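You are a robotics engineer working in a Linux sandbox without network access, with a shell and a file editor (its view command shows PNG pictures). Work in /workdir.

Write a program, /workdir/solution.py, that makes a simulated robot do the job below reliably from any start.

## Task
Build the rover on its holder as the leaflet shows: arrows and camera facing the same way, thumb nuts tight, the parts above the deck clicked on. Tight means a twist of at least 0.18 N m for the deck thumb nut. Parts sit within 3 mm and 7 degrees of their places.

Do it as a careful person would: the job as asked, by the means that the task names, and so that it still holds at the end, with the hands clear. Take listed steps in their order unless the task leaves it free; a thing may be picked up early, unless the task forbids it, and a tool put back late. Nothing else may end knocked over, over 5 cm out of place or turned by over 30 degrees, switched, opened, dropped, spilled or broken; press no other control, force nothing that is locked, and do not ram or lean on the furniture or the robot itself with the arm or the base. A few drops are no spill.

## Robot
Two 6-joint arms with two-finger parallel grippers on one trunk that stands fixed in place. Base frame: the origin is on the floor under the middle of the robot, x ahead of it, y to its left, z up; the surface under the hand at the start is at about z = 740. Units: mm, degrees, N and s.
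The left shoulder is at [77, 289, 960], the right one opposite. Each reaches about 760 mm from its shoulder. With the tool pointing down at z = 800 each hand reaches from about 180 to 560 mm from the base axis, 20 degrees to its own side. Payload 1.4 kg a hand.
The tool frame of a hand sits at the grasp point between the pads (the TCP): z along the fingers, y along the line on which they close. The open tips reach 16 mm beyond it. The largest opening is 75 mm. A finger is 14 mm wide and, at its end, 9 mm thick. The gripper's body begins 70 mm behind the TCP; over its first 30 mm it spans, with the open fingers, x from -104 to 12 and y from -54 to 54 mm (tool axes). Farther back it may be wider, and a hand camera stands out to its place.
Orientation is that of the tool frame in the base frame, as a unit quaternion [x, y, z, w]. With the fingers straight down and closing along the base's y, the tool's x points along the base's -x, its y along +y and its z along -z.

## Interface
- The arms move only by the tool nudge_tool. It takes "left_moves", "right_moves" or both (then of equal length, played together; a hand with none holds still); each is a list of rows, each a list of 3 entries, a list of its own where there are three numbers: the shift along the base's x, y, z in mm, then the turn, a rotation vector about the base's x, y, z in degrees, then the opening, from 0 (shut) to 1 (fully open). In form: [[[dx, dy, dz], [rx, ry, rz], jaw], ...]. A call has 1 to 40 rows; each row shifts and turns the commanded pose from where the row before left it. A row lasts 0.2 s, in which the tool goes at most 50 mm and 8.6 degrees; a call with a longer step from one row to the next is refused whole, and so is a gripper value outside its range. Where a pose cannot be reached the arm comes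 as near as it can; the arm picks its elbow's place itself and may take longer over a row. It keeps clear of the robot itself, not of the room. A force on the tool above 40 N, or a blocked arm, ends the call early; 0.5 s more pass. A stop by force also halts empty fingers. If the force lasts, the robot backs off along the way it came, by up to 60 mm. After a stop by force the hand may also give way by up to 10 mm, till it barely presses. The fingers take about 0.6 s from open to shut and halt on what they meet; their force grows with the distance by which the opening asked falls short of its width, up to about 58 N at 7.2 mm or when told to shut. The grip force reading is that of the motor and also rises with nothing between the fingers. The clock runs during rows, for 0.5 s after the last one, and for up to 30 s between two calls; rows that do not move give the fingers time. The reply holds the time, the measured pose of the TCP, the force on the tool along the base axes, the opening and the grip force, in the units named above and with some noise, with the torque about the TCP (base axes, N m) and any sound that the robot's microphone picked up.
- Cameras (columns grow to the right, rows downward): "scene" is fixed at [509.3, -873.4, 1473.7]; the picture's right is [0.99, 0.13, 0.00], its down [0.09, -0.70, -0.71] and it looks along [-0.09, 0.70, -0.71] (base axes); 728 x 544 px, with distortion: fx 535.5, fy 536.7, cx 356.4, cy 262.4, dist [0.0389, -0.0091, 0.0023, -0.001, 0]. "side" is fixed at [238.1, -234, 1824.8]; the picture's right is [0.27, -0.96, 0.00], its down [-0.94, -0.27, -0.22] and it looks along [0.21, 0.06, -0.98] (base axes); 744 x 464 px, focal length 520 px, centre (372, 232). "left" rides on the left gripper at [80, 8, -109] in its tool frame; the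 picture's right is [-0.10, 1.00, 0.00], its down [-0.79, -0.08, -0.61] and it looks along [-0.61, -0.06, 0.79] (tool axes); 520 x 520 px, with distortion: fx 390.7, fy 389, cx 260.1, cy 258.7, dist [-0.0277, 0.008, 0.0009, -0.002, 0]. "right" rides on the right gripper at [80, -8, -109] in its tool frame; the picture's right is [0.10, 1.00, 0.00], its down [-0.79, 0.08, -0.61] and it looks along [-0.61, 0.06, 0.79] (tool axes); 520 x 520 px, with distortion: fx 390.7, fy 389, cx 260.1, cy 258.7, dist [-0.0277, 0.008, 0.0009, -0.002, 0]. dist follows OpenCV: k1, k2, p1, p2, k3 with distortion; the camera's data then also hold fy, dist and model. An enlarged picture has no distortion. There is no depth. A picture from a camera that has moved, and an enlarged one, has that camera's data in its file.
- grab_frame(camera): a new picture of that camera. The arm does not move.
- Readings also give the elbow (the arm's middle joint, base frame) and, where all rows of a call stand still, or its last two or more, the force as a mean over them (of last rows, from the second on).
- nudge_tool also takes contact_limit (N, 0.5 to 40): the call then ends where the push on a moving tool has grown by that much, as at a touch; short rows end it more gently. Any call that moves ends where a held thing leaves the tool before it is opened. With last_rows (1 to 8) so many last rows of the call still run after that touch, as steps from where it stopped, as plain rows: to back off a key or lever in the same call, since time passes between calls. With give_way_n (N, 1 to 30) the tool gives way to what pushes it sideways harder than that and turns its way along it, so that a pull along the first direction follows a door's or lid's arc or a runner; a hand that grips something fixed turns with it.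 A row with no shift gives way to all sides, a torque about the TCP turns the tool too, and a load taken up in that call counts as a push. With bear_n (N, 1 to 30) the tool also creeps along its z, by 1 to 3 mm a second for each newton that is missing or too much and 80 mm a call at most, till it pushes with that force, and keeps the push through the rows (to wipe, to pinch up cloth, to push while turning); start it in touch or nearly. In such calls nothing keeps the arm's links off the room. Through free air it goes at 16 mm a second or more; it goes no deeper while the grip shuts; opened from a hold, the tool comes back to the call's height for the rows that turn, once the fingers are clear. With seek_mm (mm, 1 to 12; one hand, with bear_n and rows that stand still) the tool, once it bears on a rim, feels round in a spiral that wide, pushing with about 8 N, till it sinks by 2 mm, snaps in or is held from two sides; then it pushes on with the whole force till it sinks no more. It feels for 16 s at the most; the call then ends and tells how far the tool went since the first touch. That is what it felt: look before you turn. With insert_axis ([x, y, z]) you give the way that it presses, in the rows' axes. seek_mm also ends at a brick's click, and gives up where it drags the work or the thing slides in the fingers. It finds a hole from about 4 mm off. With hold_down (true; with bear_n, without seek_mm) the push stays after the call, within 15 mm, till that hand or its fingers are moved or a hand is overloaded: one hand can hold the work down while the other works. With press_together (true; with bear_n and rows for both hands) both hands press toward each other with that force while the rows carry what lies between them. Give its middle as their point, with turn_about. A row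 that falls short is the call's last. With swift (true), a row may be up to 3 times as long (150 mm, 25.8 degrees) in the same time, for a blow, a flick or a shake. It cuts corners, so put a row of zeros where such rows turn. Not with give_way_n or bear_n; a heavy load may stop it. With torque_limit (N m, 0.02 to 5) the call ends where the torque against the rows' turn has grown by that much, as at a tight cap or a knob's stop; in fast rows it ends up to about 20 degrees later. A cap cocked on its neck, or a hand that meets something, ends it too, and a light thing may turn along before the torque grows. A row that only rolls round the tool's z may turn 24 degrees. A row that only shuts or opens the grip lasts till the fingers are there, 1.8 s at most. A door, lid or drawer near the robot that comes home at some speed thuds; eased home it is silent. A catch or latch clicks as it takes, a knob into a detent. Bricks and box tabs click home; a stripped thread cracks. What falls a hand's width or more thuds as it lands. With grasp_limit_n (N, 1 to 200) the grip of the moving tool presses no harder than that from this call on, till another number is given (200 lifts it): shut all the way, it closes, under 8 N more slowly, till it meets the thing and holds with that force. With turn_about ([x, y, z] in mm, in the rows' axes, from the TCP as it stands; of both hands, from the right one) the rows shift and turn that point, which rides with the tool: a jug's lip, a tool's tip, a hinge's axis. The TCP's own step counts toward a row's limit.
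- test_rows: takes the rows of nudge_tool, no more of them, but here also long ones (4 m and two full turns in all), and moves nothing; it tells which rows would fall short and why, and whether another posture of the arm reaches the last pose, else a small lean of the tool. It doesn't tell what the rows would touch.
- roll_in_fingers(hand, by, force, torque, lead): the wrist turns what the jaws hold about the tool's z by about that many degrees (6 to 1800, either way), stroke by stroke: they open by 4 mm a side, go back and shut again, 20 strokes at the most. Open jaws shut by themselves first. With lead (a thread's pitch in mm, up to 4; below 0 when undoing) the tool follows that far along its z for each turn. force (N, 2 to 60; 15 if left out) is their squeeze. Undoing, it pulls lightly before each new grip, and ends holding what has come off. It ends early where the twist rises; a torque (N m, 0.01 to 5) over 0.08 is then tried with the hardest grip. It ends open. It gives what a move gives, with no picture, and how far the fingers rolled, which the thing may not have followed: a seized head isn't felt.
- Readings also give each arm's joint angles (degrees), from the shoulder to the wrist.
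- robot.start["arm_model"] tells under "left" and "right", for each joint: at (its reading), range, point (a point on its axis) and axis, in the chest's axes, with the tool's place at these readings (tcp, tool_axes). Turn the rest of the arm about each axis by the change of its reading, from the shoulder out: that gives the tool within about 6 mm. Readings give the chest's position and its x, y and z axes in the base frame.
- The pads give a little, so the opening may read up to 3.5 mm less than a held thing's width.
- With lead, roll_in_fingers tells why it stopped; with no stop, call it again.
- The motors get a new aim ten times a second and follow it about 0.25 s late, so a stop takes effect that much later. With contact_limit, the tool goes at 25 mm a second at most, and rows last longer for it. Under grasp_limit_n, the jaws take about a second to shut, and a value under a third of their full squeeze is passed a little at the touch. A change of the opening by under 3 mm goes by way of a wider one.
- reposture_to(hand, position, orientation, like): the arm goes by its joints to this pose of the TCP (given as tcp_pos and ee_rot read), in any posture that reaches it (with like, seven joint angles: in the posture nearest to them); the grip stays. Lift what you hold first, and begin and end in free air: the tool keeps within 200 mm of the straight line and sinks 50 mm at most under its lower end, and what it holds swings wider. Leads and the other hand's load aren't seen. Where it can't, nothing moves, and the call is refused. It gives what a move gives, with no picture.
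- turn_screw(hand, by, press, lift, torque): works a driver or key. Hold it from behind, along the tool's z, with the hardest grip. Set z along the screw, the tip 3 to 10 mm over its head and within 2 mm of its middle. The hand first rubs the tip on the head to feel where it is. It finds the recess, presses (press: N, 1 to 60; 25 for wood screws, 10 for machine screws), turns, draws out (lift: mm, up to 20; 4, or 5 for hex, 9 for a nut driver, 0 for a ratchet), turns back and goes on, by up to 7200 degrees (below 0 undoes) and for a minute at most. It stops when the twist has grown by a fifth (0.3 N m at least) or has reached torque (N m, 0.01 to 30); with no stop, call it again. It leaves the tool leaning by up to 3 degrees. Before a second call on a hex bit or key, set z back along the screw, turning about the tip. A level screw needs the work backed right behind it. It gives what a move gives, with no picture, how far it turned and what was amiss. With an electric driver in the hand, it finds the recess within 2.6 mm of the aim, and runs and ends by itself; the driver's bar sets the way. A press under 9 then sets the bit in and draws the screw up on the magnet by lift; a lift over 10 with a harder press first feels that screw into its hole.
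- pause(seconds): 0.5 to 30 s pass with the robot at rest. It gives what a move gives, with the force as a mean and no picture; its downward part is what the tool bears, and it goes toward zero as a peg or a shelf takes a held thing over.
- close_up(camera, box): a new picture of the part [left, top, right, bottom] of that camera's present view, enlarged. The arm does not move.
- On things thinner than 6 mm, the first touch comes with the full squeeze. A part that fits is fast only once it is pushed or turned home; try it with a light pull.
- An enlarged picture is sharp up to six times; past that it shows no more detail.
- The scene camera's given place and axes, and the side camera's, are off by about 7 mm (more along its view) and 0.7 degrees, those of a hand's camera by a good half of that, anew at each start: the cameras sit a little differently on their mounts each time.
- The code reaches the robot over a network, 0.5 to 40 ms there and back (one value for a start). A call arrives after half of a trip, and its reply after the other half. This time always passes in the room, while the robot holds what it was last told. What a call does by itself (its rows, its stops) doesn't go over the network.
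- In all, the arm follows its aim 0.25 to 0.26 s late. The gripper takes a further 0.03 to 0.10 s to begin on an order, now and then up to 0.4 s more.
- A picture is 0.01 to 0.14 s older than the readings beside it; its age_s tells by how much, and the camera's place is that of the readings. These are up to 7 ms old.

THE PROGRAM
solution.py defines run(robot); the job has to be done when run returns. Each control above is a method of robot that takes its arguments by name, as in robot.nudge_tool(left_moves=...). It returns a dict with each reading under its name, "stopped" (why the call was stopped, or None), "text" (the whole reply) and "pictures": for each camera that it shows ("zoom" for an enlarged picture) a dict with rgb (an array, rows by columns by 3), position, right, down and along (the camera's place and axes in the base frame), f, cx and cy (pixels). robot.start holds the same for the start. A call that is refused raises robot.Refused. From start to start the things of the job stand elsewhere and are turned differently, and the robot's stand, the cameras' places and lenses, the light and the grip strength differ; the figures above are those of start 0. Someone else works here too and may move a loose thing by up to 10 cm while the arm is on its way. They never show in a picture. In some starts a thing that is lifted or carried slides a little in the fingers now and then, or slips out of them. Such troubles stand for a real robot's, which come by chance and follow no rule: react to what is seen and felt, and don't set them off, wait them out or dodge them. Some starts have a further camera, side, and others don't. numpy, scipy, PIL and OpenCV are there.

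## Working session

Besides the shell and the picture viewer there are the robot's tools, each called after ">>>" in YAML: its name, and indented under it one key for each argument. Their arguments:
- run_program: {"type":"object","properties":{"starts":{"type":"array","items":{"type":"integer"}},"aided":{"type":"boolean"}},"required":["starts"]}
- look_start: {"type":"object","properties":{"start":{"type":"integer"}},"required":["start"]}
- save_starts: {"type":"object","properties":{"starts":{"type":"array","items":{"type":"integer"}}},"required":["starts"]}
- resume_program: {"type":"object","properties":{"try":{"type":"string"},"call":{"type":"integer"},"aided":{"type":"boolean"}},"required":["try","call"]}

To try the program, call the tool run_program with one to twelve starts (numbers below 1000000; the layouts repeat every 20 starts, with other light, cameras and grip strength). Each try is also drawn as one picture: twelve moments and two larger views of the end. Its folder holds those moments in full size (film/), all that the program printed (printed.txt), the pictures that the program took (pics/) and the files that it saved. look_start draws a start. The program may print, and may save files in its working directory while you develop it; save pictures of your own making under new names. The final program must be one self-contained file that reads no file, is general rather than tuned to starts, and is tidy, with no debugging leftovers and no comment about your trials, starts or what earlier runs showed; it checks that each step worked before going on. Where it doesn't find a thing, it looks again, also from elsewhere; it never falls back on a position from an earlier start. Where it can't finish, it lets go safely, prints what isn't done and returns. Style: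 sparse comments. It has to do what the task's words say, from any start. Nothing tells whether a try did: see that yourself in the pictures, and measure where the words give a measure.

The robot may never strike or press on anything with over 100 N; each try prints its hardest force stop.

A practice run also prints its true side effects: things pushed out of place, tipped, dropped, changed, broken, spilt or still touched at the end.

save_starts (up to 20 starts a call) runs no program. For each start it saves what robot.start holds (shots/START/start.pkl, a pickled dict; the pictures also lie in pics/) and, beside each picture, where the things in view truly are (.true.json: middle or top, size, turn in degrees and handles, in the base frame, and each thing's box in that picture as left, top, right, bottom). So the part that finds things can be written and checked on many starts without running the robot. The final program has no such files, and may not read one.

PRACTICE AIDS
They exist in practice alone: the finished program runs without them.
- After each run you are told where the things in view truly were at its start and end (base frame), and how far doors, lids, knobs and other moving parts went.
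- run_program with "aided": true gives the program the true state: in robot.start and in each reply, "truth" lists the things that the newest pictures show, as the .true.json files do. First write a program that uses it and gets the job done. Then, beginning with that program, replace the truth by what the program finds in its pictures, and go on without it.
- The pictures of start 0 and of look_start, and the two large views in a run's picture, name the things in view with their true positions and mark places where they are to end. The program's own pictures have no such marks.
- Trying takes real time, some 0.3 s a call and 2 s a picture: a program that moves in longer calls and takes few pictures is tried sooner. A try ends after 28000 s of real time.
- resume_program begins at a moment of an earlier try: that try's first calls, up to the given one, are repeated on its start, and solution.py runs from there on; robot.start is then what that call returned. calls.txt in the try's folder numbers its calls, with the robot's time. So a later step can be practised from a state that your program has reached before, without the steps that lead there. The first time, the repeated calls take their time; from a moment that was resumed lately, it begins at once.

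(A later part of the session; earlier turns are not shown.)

>>> run_program:
  starts: [323,298,226,231,232,237,220,227,310,224]

```text
start 323: the program ran to its end; ended at 1666 s after 744 calls; force stops 0; side effects: none; picture: runs/044_start323/film.png
truly, at the start (base frame, mm): wheel drive middle [545.0, 186.0, 766.0], turned 142.0 degrees; wheel drive middle [478.0, 14.0, 762.0], turned -6.0 degrees; wheel drive middle [589.0, -274.0, 762.0], turned 166.0 degrees; battery pack middle [311.0, -84.0, 752.0], turned -180.0 degrees; deck spacer middle [275.0, -10.0, 760.0], turned 62.0 degrees; deck spacer middle [690.0, 64.0, 760.0], turned 51.0 degrees; deck spacer middle [356.0, 36.0, 760.0], turned 67.0 degrees; rover deck middle [386.0, -483.0, 754.0], turned -87.0 degrees; deck thumb nut middle [346.0, 127.0, 747.0], turned -115.0 degrees; deck thumb nut middle [277.0, 151.0, 747.0], turned 131.0 degrees; deck thumb nut middle [522.0, 266.0, 747.0], turned 4.0 degrees; driver board middle [567.0, -363.0, 749.0], turned -127.0 degrees; camera mast middle [541.0, -556.0, 787.0], turned 178.0 degrees; mast camera middle [486.0, -717.0, 763.0], turned 138.0 degrees; stop button middle [735.0, -569.0, 755.0], turned -7.0 degrees; servo driver box middle [394.0, 690.0, 748.0], turned -15.0 degrees
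truly, at the end (base frame, mm): wheel drive middle [367.0, -309.0, 782.0], turned -120.0 degrees; wheel drive middle [490.0, -222.0, 782.0], turned 0.0 degrees; wheel drive middle [354.0, -158.0, 782.0], turned 120.0 degrees; battery pack middle [400.0, -230.0, 782.0], turned 90.0 degrees; deck spacer middle [316.0, -229.0, 790.0], turned -23.0 degrees; deck spacer middle [448.0, -155.0, 790.0], turned -124.0 degrees; deck spacer middle [447.0, -305.0, 790.0], turned -27.0 degrees; rover deck middle [399.0, -230.0, 823.0], turned -91.0 degrees; deck thumb nut middle [447.0, -305.0, 822.0], turned 156.0 degrees; deck thumb nut middle [317.0, -229.0, 822.0], turned -90.0 degrees; deck thumb nut middle [448.0, -155.0, 822.0], turned -43.0 degrees; driver board middle [455.0, -231.0, 828.0], turned -91.0 degrees; camera mast middle [399.0, -230.0, 863.0], turned 0.0 degrees; mast camera middle [399.0, -230.0, 923.0], turned -89.0 degrees; stop button middle [381.0, -280.0, 831.0], turned -3.0 degrees; rover chassis middle [400.0, -230.0, 793.0], turned -90.0 degrees
The rover is built.
calls 744 cpu 103
rss 373

start 298: the program ran to its end; ended at 1866 s after 868 calls; force stops 0; side effects: none; picture: runs/044_start298/film.png
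truly, at the start (base frame, mm): wheel drive middle [533.0, 293.0, 762.0], turned 21.0 degrees; wheel drive middle [562.0, 49.0, 772.0], turned 177.0 degrees; wheel drive middle [570.0, -261.0, 762.0], turned 89.0 degrees; battery pack middle [371.0, 29.0, 752.0], turned 65.0 degrees; deck spacer middle [465.0, 45.0, 760.0], turned -40.0 degrees; deck spacer middle [454.0, 92.0, 760.0], turned -28.0 degrees; deck spacer middle [723.0, 107.0, 760.0], turned 67.0 degrees; rover deck middle [364.0, -514.0, 754.0], turned 91.0 degrees; deck thumb nut middle [370.0, 198.0, 747.0], turned 118.0 degrees; deck thumb nut middle [308.0, 150.0, 747.0], turned 64.0 degrees; deck thumb nut middle [357.0, -61.0, 747.0], turned 135.0 degrees; driver board middle [310.0, -220.0, 749.0], turned -77.0 degrees; camera mast middle [555.0, -178.0, 787.0], turned -19.0 degrees; mast camera middle [620.0, -356.0, 763.0], turned -32.0 degrees; stop button middle [593.0, -528.0, 755.0], turned 161.0 degrees; rover chassis middle [400.0, -180.0, 793.0], turned -90.0 degrees
truly, at the end (base frame, mm): wheel drive middle [490.0, -172.0, 782.0], turned 0.0 degrees; wheel drive middle [354.0, -108.0, 782.0], turned 120.0 degrees; wheel drive middle [367.0, -259.0, 782.0], turned -120.0 degrees; battery pack middle [400.0, -180.0, 782.0], turned -90.0 degrees; deck spacer middle [448.0, -104.0, 790.0], turned 166.0 degrees; deck spacer middle [447.0, -256.0, 790.0], turned 162.0 degrees; deck spacer middle [316.0, -179.0, 790.0], turned -110.0 degrees; rover deck middle [400.0, -179.0, 823.0], turned -91.0 degrees; deck thumb nut middle [448.0, -105.0, 822.0], turned 116.0 degrees; deck thumb nut middle [447.0, -255.0, 822.0], turned -158.0 degrees; deck thumb nut middle [317.0, -179.0,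 822.0], turned -120.0 degrees; driver board middle [456.0, -180.0, 828.0], turned -91.0 degrees; camera mast middle [400.0, -179.0, 863.0], turned 0.0 degrees; mast camera middle [399.0, -179.0, 923.0], turned -89.0 degrees; stop button middle [381.0, -229.0, 831.0], turned 175.0 degrees; rover chassis middle [400.0, -180.0, 793.0], turned -90.0 degrees
The rover is built.
calls 868 cpu 104
rss 354

start 226: the program ran to its end; ended at 1889 s after 862 calls; force stops 0; side effects: none; picture: runs/044_start226/film.png
truly, at the start (base frame, mm): wheel drive middle [569.0, 314.0, 762.0], turned -75.0 degrees; wheel drive middle [540.0, 115.0, 765.0], turned 104.0 degrees; wheel drive middle [643.0, -48.0, 762.0], turned -171.0 degrees; battery pack middle [422.0, 293.0, 752.0], turned 64.0 degrees; deck spacer middle [371.0, 96.0, 760.0], turned -118.0 degrees; deck spacer middle [399.0, 223.0, 760.0], turned -133.0 degrees; deck spacer middle [332.0, -4.0, 760.0], turned 5.0 degrees; rover deck middle [442.0, -445.0, 754.0], turned -99.0 degrees; deck thumb nut middle [339.0, -146.0, 747.0], turned -81.0 degrees; deck thumb nut middle [387.0, 145.0, 747.0], turned 136.0 degrees; deck thumb nut middle [383.0, -66.0, 747.0], turned 126.0 degrees; driver board middle [599.0, -180.0, 749.0], turned -41.0 degrees; camera mast middle [672.0, -187.0, 787.0], turned 90.0 degrees; mast camera middle [603.0, -492.0, 763.0], turned -147.0 degrees; stop button middle [612.0, -369.0, 755.0], turned 171.0 degrees; wheel rest middle [595.0, 93.0, 750.0], turned -87.0 degrees
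truly, at the end (base frame, mm): wheel drive middle [541.0, -172.0, 782.0], turned 0.0 degrees; wheel drive middle [404.0, -108.0, 782.0], turned 119.0 degrees; wheel drive middle [417.0, -258.0, 782.0], turned -120.0 degrees; battery pack middle [450.0, -179.0, 782.0], turned -90.0 degrees; deck spacer middle [367.0, -180.0, 790.0], turned -151.0 degrees; deck spacer middle [498.0, -105.0, 790.0], turned -142.0 degrees; deck spacer middle [496.0, -255.0, 790.0], turned -91.0 degrees; rover deck middle [450.0, -179.0, 823.0], turned -90.0 degrees; deck thumb nut middle [497.0, -255.0, 822.0], turned -77.0 degrees; deck thumb nut middle [498.0, -105.0, 822.0], turned 165.0 degrees; deck thumb nut middle [367.0, -179.0, 822.0], turned 154.0 degrees; driver board middle [506.0, -180.0, 828.0], turned 90.0 degrees; camera mast middle [450.0, -179.0, 863.0], turned 179.0 degrees; mast camera middle [450.0, -179.0, 923.0], turned -90.0 degrees; stop button middle [432.0, -229.0, 831.0], turned 92.0 degrees; rover chassis middle [450.0, -180.0, 793.0], turned -90.0 degrees
The rover is built.
calls 862 cpu 105
rss 373

start 231: the program ran to its end; ended at 1809 s after 850 calls; force stops 0; side effects: none; picture: runs/044_start231/film.png
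truly, at the start (base frame, mm): wheel drive middle [421.0, 324.0, 762.0], turned 13.0 degrees; wheel drive middle [668.0, 193.0, 762.0], turned -1.0 degrees; wheel drive middle [506.0, 79.0, 762.0], turned -51.0 degrees; battery pack middle [352.0, 228.0, 752.0], turned 5.0 degrees; deck spacer middle [351.0, 144.0, 760.0], turned -30.0 degrees; deck spacer middle [422.0, 23.0, 760.0], turned -113.0 degrees; deck spacer middle [533.0, 209.0, 760.0], turned -71.0 degrees; rover deck middle [435.0, -394.0, 754.0], turned -100.0 degrees; deck thumb nut middle [398.0, 170.0, 747.0], turned 55.0 degrees; deck thumb nut middle [361.0, -3.0, 747.0], turned 33.0 degrees; deck thumb nut middle [534.0, 284.0, 747.0], turned -35.0 degrees; driver board middle [354.0, -164.0, 749.0], turned -162.0 degrees; camera mast middle [699.0, -431.0, 787.0], turned -115.0 degrees; mast camera middle [633.0, -166.0, 763.0], turned -34.0 degrees; stop button middle [640.0, -229.0, 755.0], turned -17.0 degrees; rover chassis middle [450.0, -130.0, 793.0], turned -90.0 degrees
truly, at the end (base frame, mm): wheel drive middle [404.0, -58.0, 782.0], turned 120.0 degrees; wheel drive middle [541.0, -122.0, 782.0], turned -1.0 degrees; wheel drive middle [417.0, -209.0, 782.0], turned -120.0 degrees; battery pack middle [450.0, -130.0, 782.0], turned -90.0 degrees; deck spacer middle [498.0, -206.0, 790.0], turned -82.0 degrees; deck spacer middle [367.0, -129.0, 790.0], turned 24.0 degrees; deck spacer middle [498.0, -55.0, 790.0], turned -56.0 degrees; rover deck middle [450.0, -129.0, 823.0], turned -90.0 degrees; deck thumb nut middle [497.0, -205.0, 822.0], turned 143.0 degrees; deck thumb nut middle [367.0, -129.0, 822.0], turned 59.0 degrees; deck thumb nut middle [498.0, -54.0, 822.0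], turned -122.0 degrees; driver board middle [506.0, -130.0, 828.0], turned -91.0 degrees; camera mast middle [450.0, -129.0, 863.0], turned -90.0 degrees; mast camera middle [449.0, -129.0, 923.0], turned -90.0 degrees; stop button middle [431.0, -179.0, 831.0], turned 93.0 degrees; rover chassis middle [450.0, -130.0, 793.0], turned -90.0 degrees
The rover is built.
calls 850 cpu 108
rss 381

start 232: the program ran to its end; ended at 1715 s after 780 calls; force stops 0; side effects: none; picture: runs/044_start232/film.png
truly, at the start (base frame, mm): wheel drive middle [450.0, 226.0, 762.0], turned -8.0 degrees; wheel drive middle [599.0, 141.0, 772.0], turned -176.0 degrees; wheel drive middle [605.0, 56.0, 772.0], turned -176.0 degrees; battery pack middle [471.0, 89.0, 752.0], turned -180.0 degrees; deck spacer middle [585.0, -229.0, 760.0], turned -5.0 degrees; deck spacer middle [682.0, 169.0, 760.0], turned 132.0 degrees; deck spacer middle [534.0, 50.0, 760.0], turned 155.0 degrees; rover deck middle [487.0, -378.0, 754.0], turned -10.0 degrees; deck thumb nut middle [397.0, 45.0, 747.0], turned -26.0 degrees; deck thumb nut middle [407.0, 305.0, 747.0], turned -142.0 degrees; deck thumb nut middle [334.0, 113.0, 747.0], turned -151.0 degrees; driver board middle [569.0, -81.0, 749.0], turned 26.0 degrees; camera mast middle [351.0, -537.0, 787.0], turned 27.0 degrees; mast camera middle [710.0, -394.0, 763.0], turned -53.0 degrees; stop button middle [455.0, -596.0, 755.0], turned -128.0 degrees; rover chassis middle [450.0, -130.0, 793.0], turned -90.0 degrees
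truly, at the end (base frame, mm): wheel drive middle [419.0, -209.0, 782.0], turned -120.0 degrees; wheel drive middle [404.0, -59.0, 782.0], turned 120.0 degrees; wheel drive middle [541.0, -122.0, 782.0], turned 0.0 degrees; battery pack middle [451.0, -130.0, 782.0], turned -90.0 degrees; deck spacer middle [367.0, -130.0, 790.0], turned -180.0 degrees; deck spacer middle [498.0, -55.0, 790.0], turned 51.0 degrees; deck spacer middle [497.0, -206.0, 790.0], turned -25.0 degrees; rover deck middle [451.0, -130.0, 823.0], turned -90.0 degrees; deck thumb nut middle [498.0, -205.0, 822.0], turned -85.0 degrees; deck thumb nut middle [498.0, -55.0, 822.0], turned 174.0 degrees; deck thumb nut middle [367.0, -130.0, 822.0], turned 152.0 degrees; driver board middle [507.0, -130.0, 828.0], turned 90.0 degrees; camera mast middle [451.0, -130.0, 863.0], turned 90.0 degrees; mast camera middle [450.0, -130.0, 923.0], turned -90.0 degrees; stop button middle [432.0, -180.0, 831.0], turned 92.0 degrees; rover chassis middle [450.0, -130.0, 793.0], turned -90.0 degrees
The rover is built.
calls 780 cpu 92
rss 366

start 237: the program ran to its end; ended at 1777 s after 822 calls; force stops 0; side effects: none; picture: runs/044_start237/film.png
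truly, at the start (base frame, mm): wheel drive middle [445.0, 327.0, 762.0], turned -22.0 degrees; wheel drive middle [642.0, 135.0, 771.0], turned 17.0 degrees; wheel drive middle [441.0, 224.0, 762.0], turned 0.0 degrees; battery pack middle [496.0, 32.0, 752.0], turned 167.0 degrees; deck spacer middle [370.0, 254.0, 760.0], turned -145.0 degrees; deck spacer middle [415.0, 107.0, 760.0], turned 9.0 degrees; deck spacer middle [305.0, 65.0, 760.0], turned 19.0 degrees; rover deck middle [420.0, -430.0, 754.0], turned -92.0 degrees; deck thumb nut middle [428.0, -29.0, 747.0], turned -167.0 degrees; deck thumb nut middle [365.0, 88.0, 747.0], turned -124.0 degrees; deck thumb nut middle [639.0, -35.0, 747.0], turned -109.0 degrees; driver board middle [606.0, -320.0, 749.0], turned 13.0 degrees; camera mast middle [432.0, -588.0, 787.0], turned -8.0 degrees; mast camera middle [657.0, -445.0, 763.0], turned 34.0 degrees; stop button middle [497.0, -588.0, 755.0], turned -177.0 degrees; rover chassis middle [450.0, -130.0, 793.0], turned -90.0 degrees
truly, at the end (base frame, mm): wheel drive middle [404.0, -58.0, 782.0], turned 120.0 degrees; wheel drive middle [541.0, -122.0, 782.0], turned 0.0 degrees; wheel drive middle [417.0, -208.0, 782.0], turned -120.0 degrees; battery pack middle [450.0, -129.0, 782.0], turned -90.0 degrees; deck spacer middle [497.0, -55.0, 790.0], turned -101.0 degrees; deck spacer middle [496.0, -205.0, 790.0], turned -37.0 degrees; deck spacer middle [366.0, -129.0, 790.0], turned -65.0 degrees; rover deck middle [449.0, -129.0, 823.0], turned -90.0 degrees; deck thumb nut middle [367.0, -129.0, 822.0], turned 165.0 degrees; deck thumb nut middle [497.0, -205.0, 822.0], turned 168.0 degrees; deck thumb nut middle [498.0, -54.0, 822.0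], turned -97.0 degrees; driver board middle [505.0, -130.0, 828.0], turned 89.0 degrees; camera mast middle [449.0, -129.0, 863.0], turned -1.0 degrees; mast camera middle [449.0, -129.0, 923.0], turned -91.0 degrees; stop button middle [431.0, -179.0, 831.0], turned -86.0 degrees; rover chassis middle [450.0, -129.0, 793.0], turned -90.0 degrees
The rover is built.
calls 822 cpu 94
rss 357

start 220: the program ran to its end; ended at 1992 s after 905 calls; force stops 0; side effects: none; picture: runs/044_start220/film.png
truly, at the start (base frame, mm): wheel drive middle [602.0, -36.0, 762.0], turned 57.0 degrees; wheel drive middle [769.0, 126.0, 762.0], turned 153.0 degrees; wheel drive middle [491.0, 265.0, 762.0], turned -90.0 degrees; battery pack middle [438.0, 43.0, 752.0], turned 3.0 degrees; deck spacer middle [351.0, 230.0, 760.0], turned -176.0 degrees; deck spacer middle [403.0, 236.0, 760.0], turned -6.0 degrees; deck spacer middle [315.0, -41.0, 760.0], turned -93.0 degrees; rover deck middle [420.0, -382.0, 754.0], turned -90.0 degrees; deck thumb nut middle [424.0, 120.0, 747.0], turned -153.0 degrees; deck thumb nut middle [628.0, 153.0, 747.0], turned -157.0 degrees; deck thumb nut middle [356.0, 163.0, 747.0], turned 174.0 degrees; driver board middle [381.0, -216.0, 749.0], turned -120.0 degrees; camera mast middle [581.0, -304.0, 787.0], turned 101.0 degrees; mast camera middle [601.0, -439.0, 763.0], turned 86.0 degrees; stop button middle [536.0, -547.0, 755.0], turned -112.0 degrees; rover chassis middle [450.0, -130.0, 793.0], turned -90.0 degrees
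truly, at the end (base frame, mm): wheel drive middle [541.0, -121.0, 782.0], turned 0.0 degrees; wheel drive middle [419.0, -209.0, 782.0], turned -120.0 degrees; wheel drive middle [404.0, -59.0, 782.0], turned 120.0 degrees; battery pack middle [450.0, -130.0, 782.0], turned 90.0 degrees; deck spacer middle [498.0, -206.0, 790.0], turned 157.0 degrees; deck spacer middle [498.0, -55.0, 790.0], turned 163.0 degrees; deck spacer middle [368.0, -130.0, 790.0], turned -155.0 degrees; rover deck middle [450.0, -130.0, 823.0], turned -90.0 degrees; deck thumb nut middle [498.0, -205.0, 822.0], turned 176.0 degrees; deck thumb nut middle [498.0, -55.0, 822.0], turned -180.0 degrees; deck thumb nut middle [367.0, -130.0, 822.0], turned -16.0 degrees; driver board middle [506.0, -130.0, 828.0], turned 90.0 degrees; camera mast middle [450.0, -130.0, 863.0], turned -90.0 degrees; mast camera middle [450.0, -130.0, 923.0], turned -89.0 degrees; stop button middle [432.0, -180.0, 831.0], turned -178.0 degrees; rover chassis middle [450.0, -130.0, 793.0], turned -90.0 degrees
The rover is built.
calls 905 cpu 126
rss 365

start 227: the program ran to its end; ended at 1799 s after 815 calls; force stops 0; side effects: none; picture: runs/044_start227/film.png
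truly, at the start (base frame, mm): wheel drive middle [638.0, 328.0, 762.0], turned -131.0 degrees; wheel drive middle [504.0, 151.0, 762.0], turned 146.0 degrees; wheel drive middle [759.0, 128.0, 762.0], turned -91.0 degrees; battery pack middle [452.0, 39.0, 752.0], turned -24.0 degrees; deck spacer middle [419.0, 320.0, 760.0], turned -102.0 degrees; deck spacer middle [354.0, 275.0, 760.0], turned -46.0 degrees; deck spacer middle [408.0, 150.0, 760.0], turned 97.0 degrees; rover deck middle [405.0, -397.0, 754.0], turned -88.0 degrees; deck thumb nut middle [533.0, 21.0, 747.0], turned -48.0 degrees; deck thumb nut middle [353.0, 179.0, 747.0], turned -105.0 degrees; deck thumb nut middle [527.0, 278.0, 747.0], turned 174.0 degrees; driver board middle [580.0, -331.0, 749.0], turned -83.0 degrees; camera mast middle [485.0, -591.0, 787.0], turned -149.0 degrees; mast camera middle [649.0, -63.0, 763.0], turned -116.0 degrees; stop button middle [641.0, -479.0, 755.0], turned -33.0 degrees; rover chassis middle [450.0, -130.0, 793.0], turned -90.0 degrees
truly, at the end (base frame, mm): wheel drive middle [418.0, -209.0, 782.0], turned -120.0 degrees; wheel drive middle [404.0, -58.0, 782.0], turned 120.0 degrees; wheel drive middle [541.0, -122.0, 782.0], turned 0.0 degrees; battery pack middle [450.0, -130.0, 782.0], turned 90.0 degrees; deck spacer middle [497.0, -55.0, 790.0], turned 128.0 degrees; deck spacer middle [498.0, -206.0, 790.0], turned -24.0 degrees; rover deck middle [450.0, -130.0, 823.0], turned -90.0 degrees; deck thumb nut middle [498.0, -55.0, 822.0], turned 17.0 degrees; deck thumb nut middle [367.0, -130.0, 822.0], turned 63.0 degrees; deck thumb nut middle [498.0, -205.0, 822.0], turned -77.0 degrees; driver board middle [506.0, -130.0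, 828.0], turned 90.0 degrees; camera mast middle [450.0, -130.0, 863.0], turned -90.0 degrees; mast camera middle [449.0, -130.0, 923.0], turned -90.0 degrees; stop button middle [432.0, -180.0, 831.0], turned 3.0 degrees; rover chassis middle [450.0, -130.0, 793.0], turned -90.0 degrees; servo driver box middle [444.0, 790.0, 748.0], turned -15.0 degrees
The rover is built.
calls 815 cpu 98
rss 358

start 310: the program ran to its end; ended at 2262 s after 1081 calls; force stops 0; side effects: none; picture: runs/044_start310/film.png
truly, at the start (base frame, mm): wheel drive middle [593.0, 375.0, 762.0], turned 14.0 degrees; wheel drive middle [516.0, 73.0, 762.0], turned 57.0 degrees; wheel drive middle [529.0, 222.0, 762.0], turned 13.0 degrees; battery pack middle [338.0, 35.0, 752.0], turned 90.0 degrees; deck spacer middle [327.0, -196.0, 760.0], turned 89.0 degrees; deck spacer middle [404.0, 239.0, 760.0], turned 121.0 degrees; deck spacer middle [443.0, 77.0, 760.0], turned 107.0 degrees; rover deck middle [477.0, -408.0, 754.0], turned 85.0 degrees; deck thumb nut middle [462.0, 284.0, 747.0], turned -24.0 degrees; deck thumb nut middle [570.0, 294.0, 747.0], turned -8.0 degrees; deck thumb nut middle [778.0, 145.0, 747.0], turned 16.0 degrees; driver board middle [619.0, -215.0, 749.0], turned -161.0 degrees; camera mast middle [753.0, -494.0, 787.0], turned 145.0 degrees; mast camera middle [490.0, -620.0, 763.0], turned 41.0 degrees; stop button middle [660.0, -398.0, 755.0], turned 32.0 degrees; rover chassis middle [450.0, -130.0, 793.0], turned -90.0 degrees
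truly, at the end (base frame, mm): wheel drive middle [403.0, -59.0, 782.0], turned 120.0 degrees; wheel drive middle [418.0, -209.0, 782.0], turned -120.0 degrees; wheel drive middle [540.0, -122.0, 782.0], turned 0.0 degrees; battery pack middle [450.0, -130.0, 782.0], turned 90.0 degrees; deck spacer middle [367.0, -130.0, 790.0], turned -172.0 degrees; deck spacer middle [498.0, -55.0, 790.0], turned -37.0 degrees; deck spacer middle [497.0, -206.0, 790.0], turned -121.0 degrees; rover deck middle [449.0, -130.0, 823.0], turned -90.0 degrees; deck thumb nut middle [367.0, -130.0, 822.0], turned -66.0 degrees; deck thumb nut middle [498.0, -205.0, 822.0], turned 46.0 degrees; deck thumb nut middle [497.0, -55.0, 822.0], turned 20.0 degrees; driver board middle [505.0, -130.0, 828.0], turned 90.0 degrees; camera mast middle [449.0, -130.0, 863.0], turned 180.0 degrees; mast camera middle [449.0, -130.0, 923.0], turned -90.0 degrees; stop button middle [431.0, -180.0, 831.0], turned -93.0 degrees; rover chassis middle [450.0, -130.0, 793.0], turned -90.0 degrees
The rover is built.
calls 1081 cpu 129
rss 376

start 224: the program ran to its end; ended at 1747 s after 827 calls; force stops 0; side effects: none; picture: runs/044_start224/film.png
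truly, at the start (base frame, mm): wheel drive middle [538.0, 275.0, 762.0], turned -37.0 degrees; wheel drive middle [532.0, -119.0, 762.0], turned -58.0 degrees; wheel drive middle [714.0, 57.0, 772.0], turned 137.0 degrees; battery pack middle [668.0, 164.0, 752.0], turned -123.0 degrees; deck spacer middle [704.0, 219.0, 760.0], turned 9.0 degrees; deck spacer middle [594.0, 85.0, 760.0], turned -161.0 degrees; deck spacer middle [440.0, 199.0, 760.0], turned 72.0 degrees; rover deck middle [258.0, -172.0, 754.0], turned -135.0 degrees; deck thumb nut middle [630.0, 215.0, 747.0], turned -68.0 degrees; deck thumb nut middle [365.0, 147.0, 747.0], turned 98.0 degrees; deck thumb nut middle [702.0, 300.0, 747.0], turned 41.0 degrees; driver board middle [215.0, -429.0, 749.0], turned -104.0 degrees; camera mast middle [426.0, -447.0, 787.0], turned -69.0 degrees; mast camera middle [337.0, -385.0, 763.0], turned -55.0 degrees; stop button middle [436.0, -225.0, 755.0], turned -57.0 degrees; rover chassis middle [438.0, 14.0, 793.0], turned -135.0 degrees
truly, at the end (base frame, mm): wheel drive middle [457.0, 97.0, 782.0], turned 74.0 degrees; wheel drive middle [360.0, -18.0, 782.0], turned -165.0 degrees; wheel drive middle [508.0, -44.0, 782.0], turned -46.0 degrees; battery pack middle [439.0, 14.0, 782.0], turned -135.0 degrees; deck spacer middle [526.0, 33.0, 790.0], turned 131.0 degrees; deck spacer middle [418.0, -72.0, 790.0], turned 158.0 degrees; deck spacer middle [380.0, 74.0, 790.0], turned -68.0 degrees; rover deck middle [438.0, 15.0, 823.0], turned -135.0 degrees; deck thumb nut middle [418.0, -72.0, 822.0], turned -74.0 degrees; deck thumb nut middle [380.0, 74.0, 822.0], turned 64.0 degrees; deck thumb nut middle [526.0, 33.0, 822.0], turned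 40.0 degrees; driver board middle [478.0, -25.0, 828.0], turned -135.0 degrees; camera mast middle [438.0, 15.0, 863.0], turned -45.0 degrees; mast camera middle [438.0, 15.0, 923.0], turned -135.0 degrees; stop button middle [390.0, -7.0, 831.0], turned 46.0 degrees
The rover is built.
calls 827 cpu 91
rss 375
```

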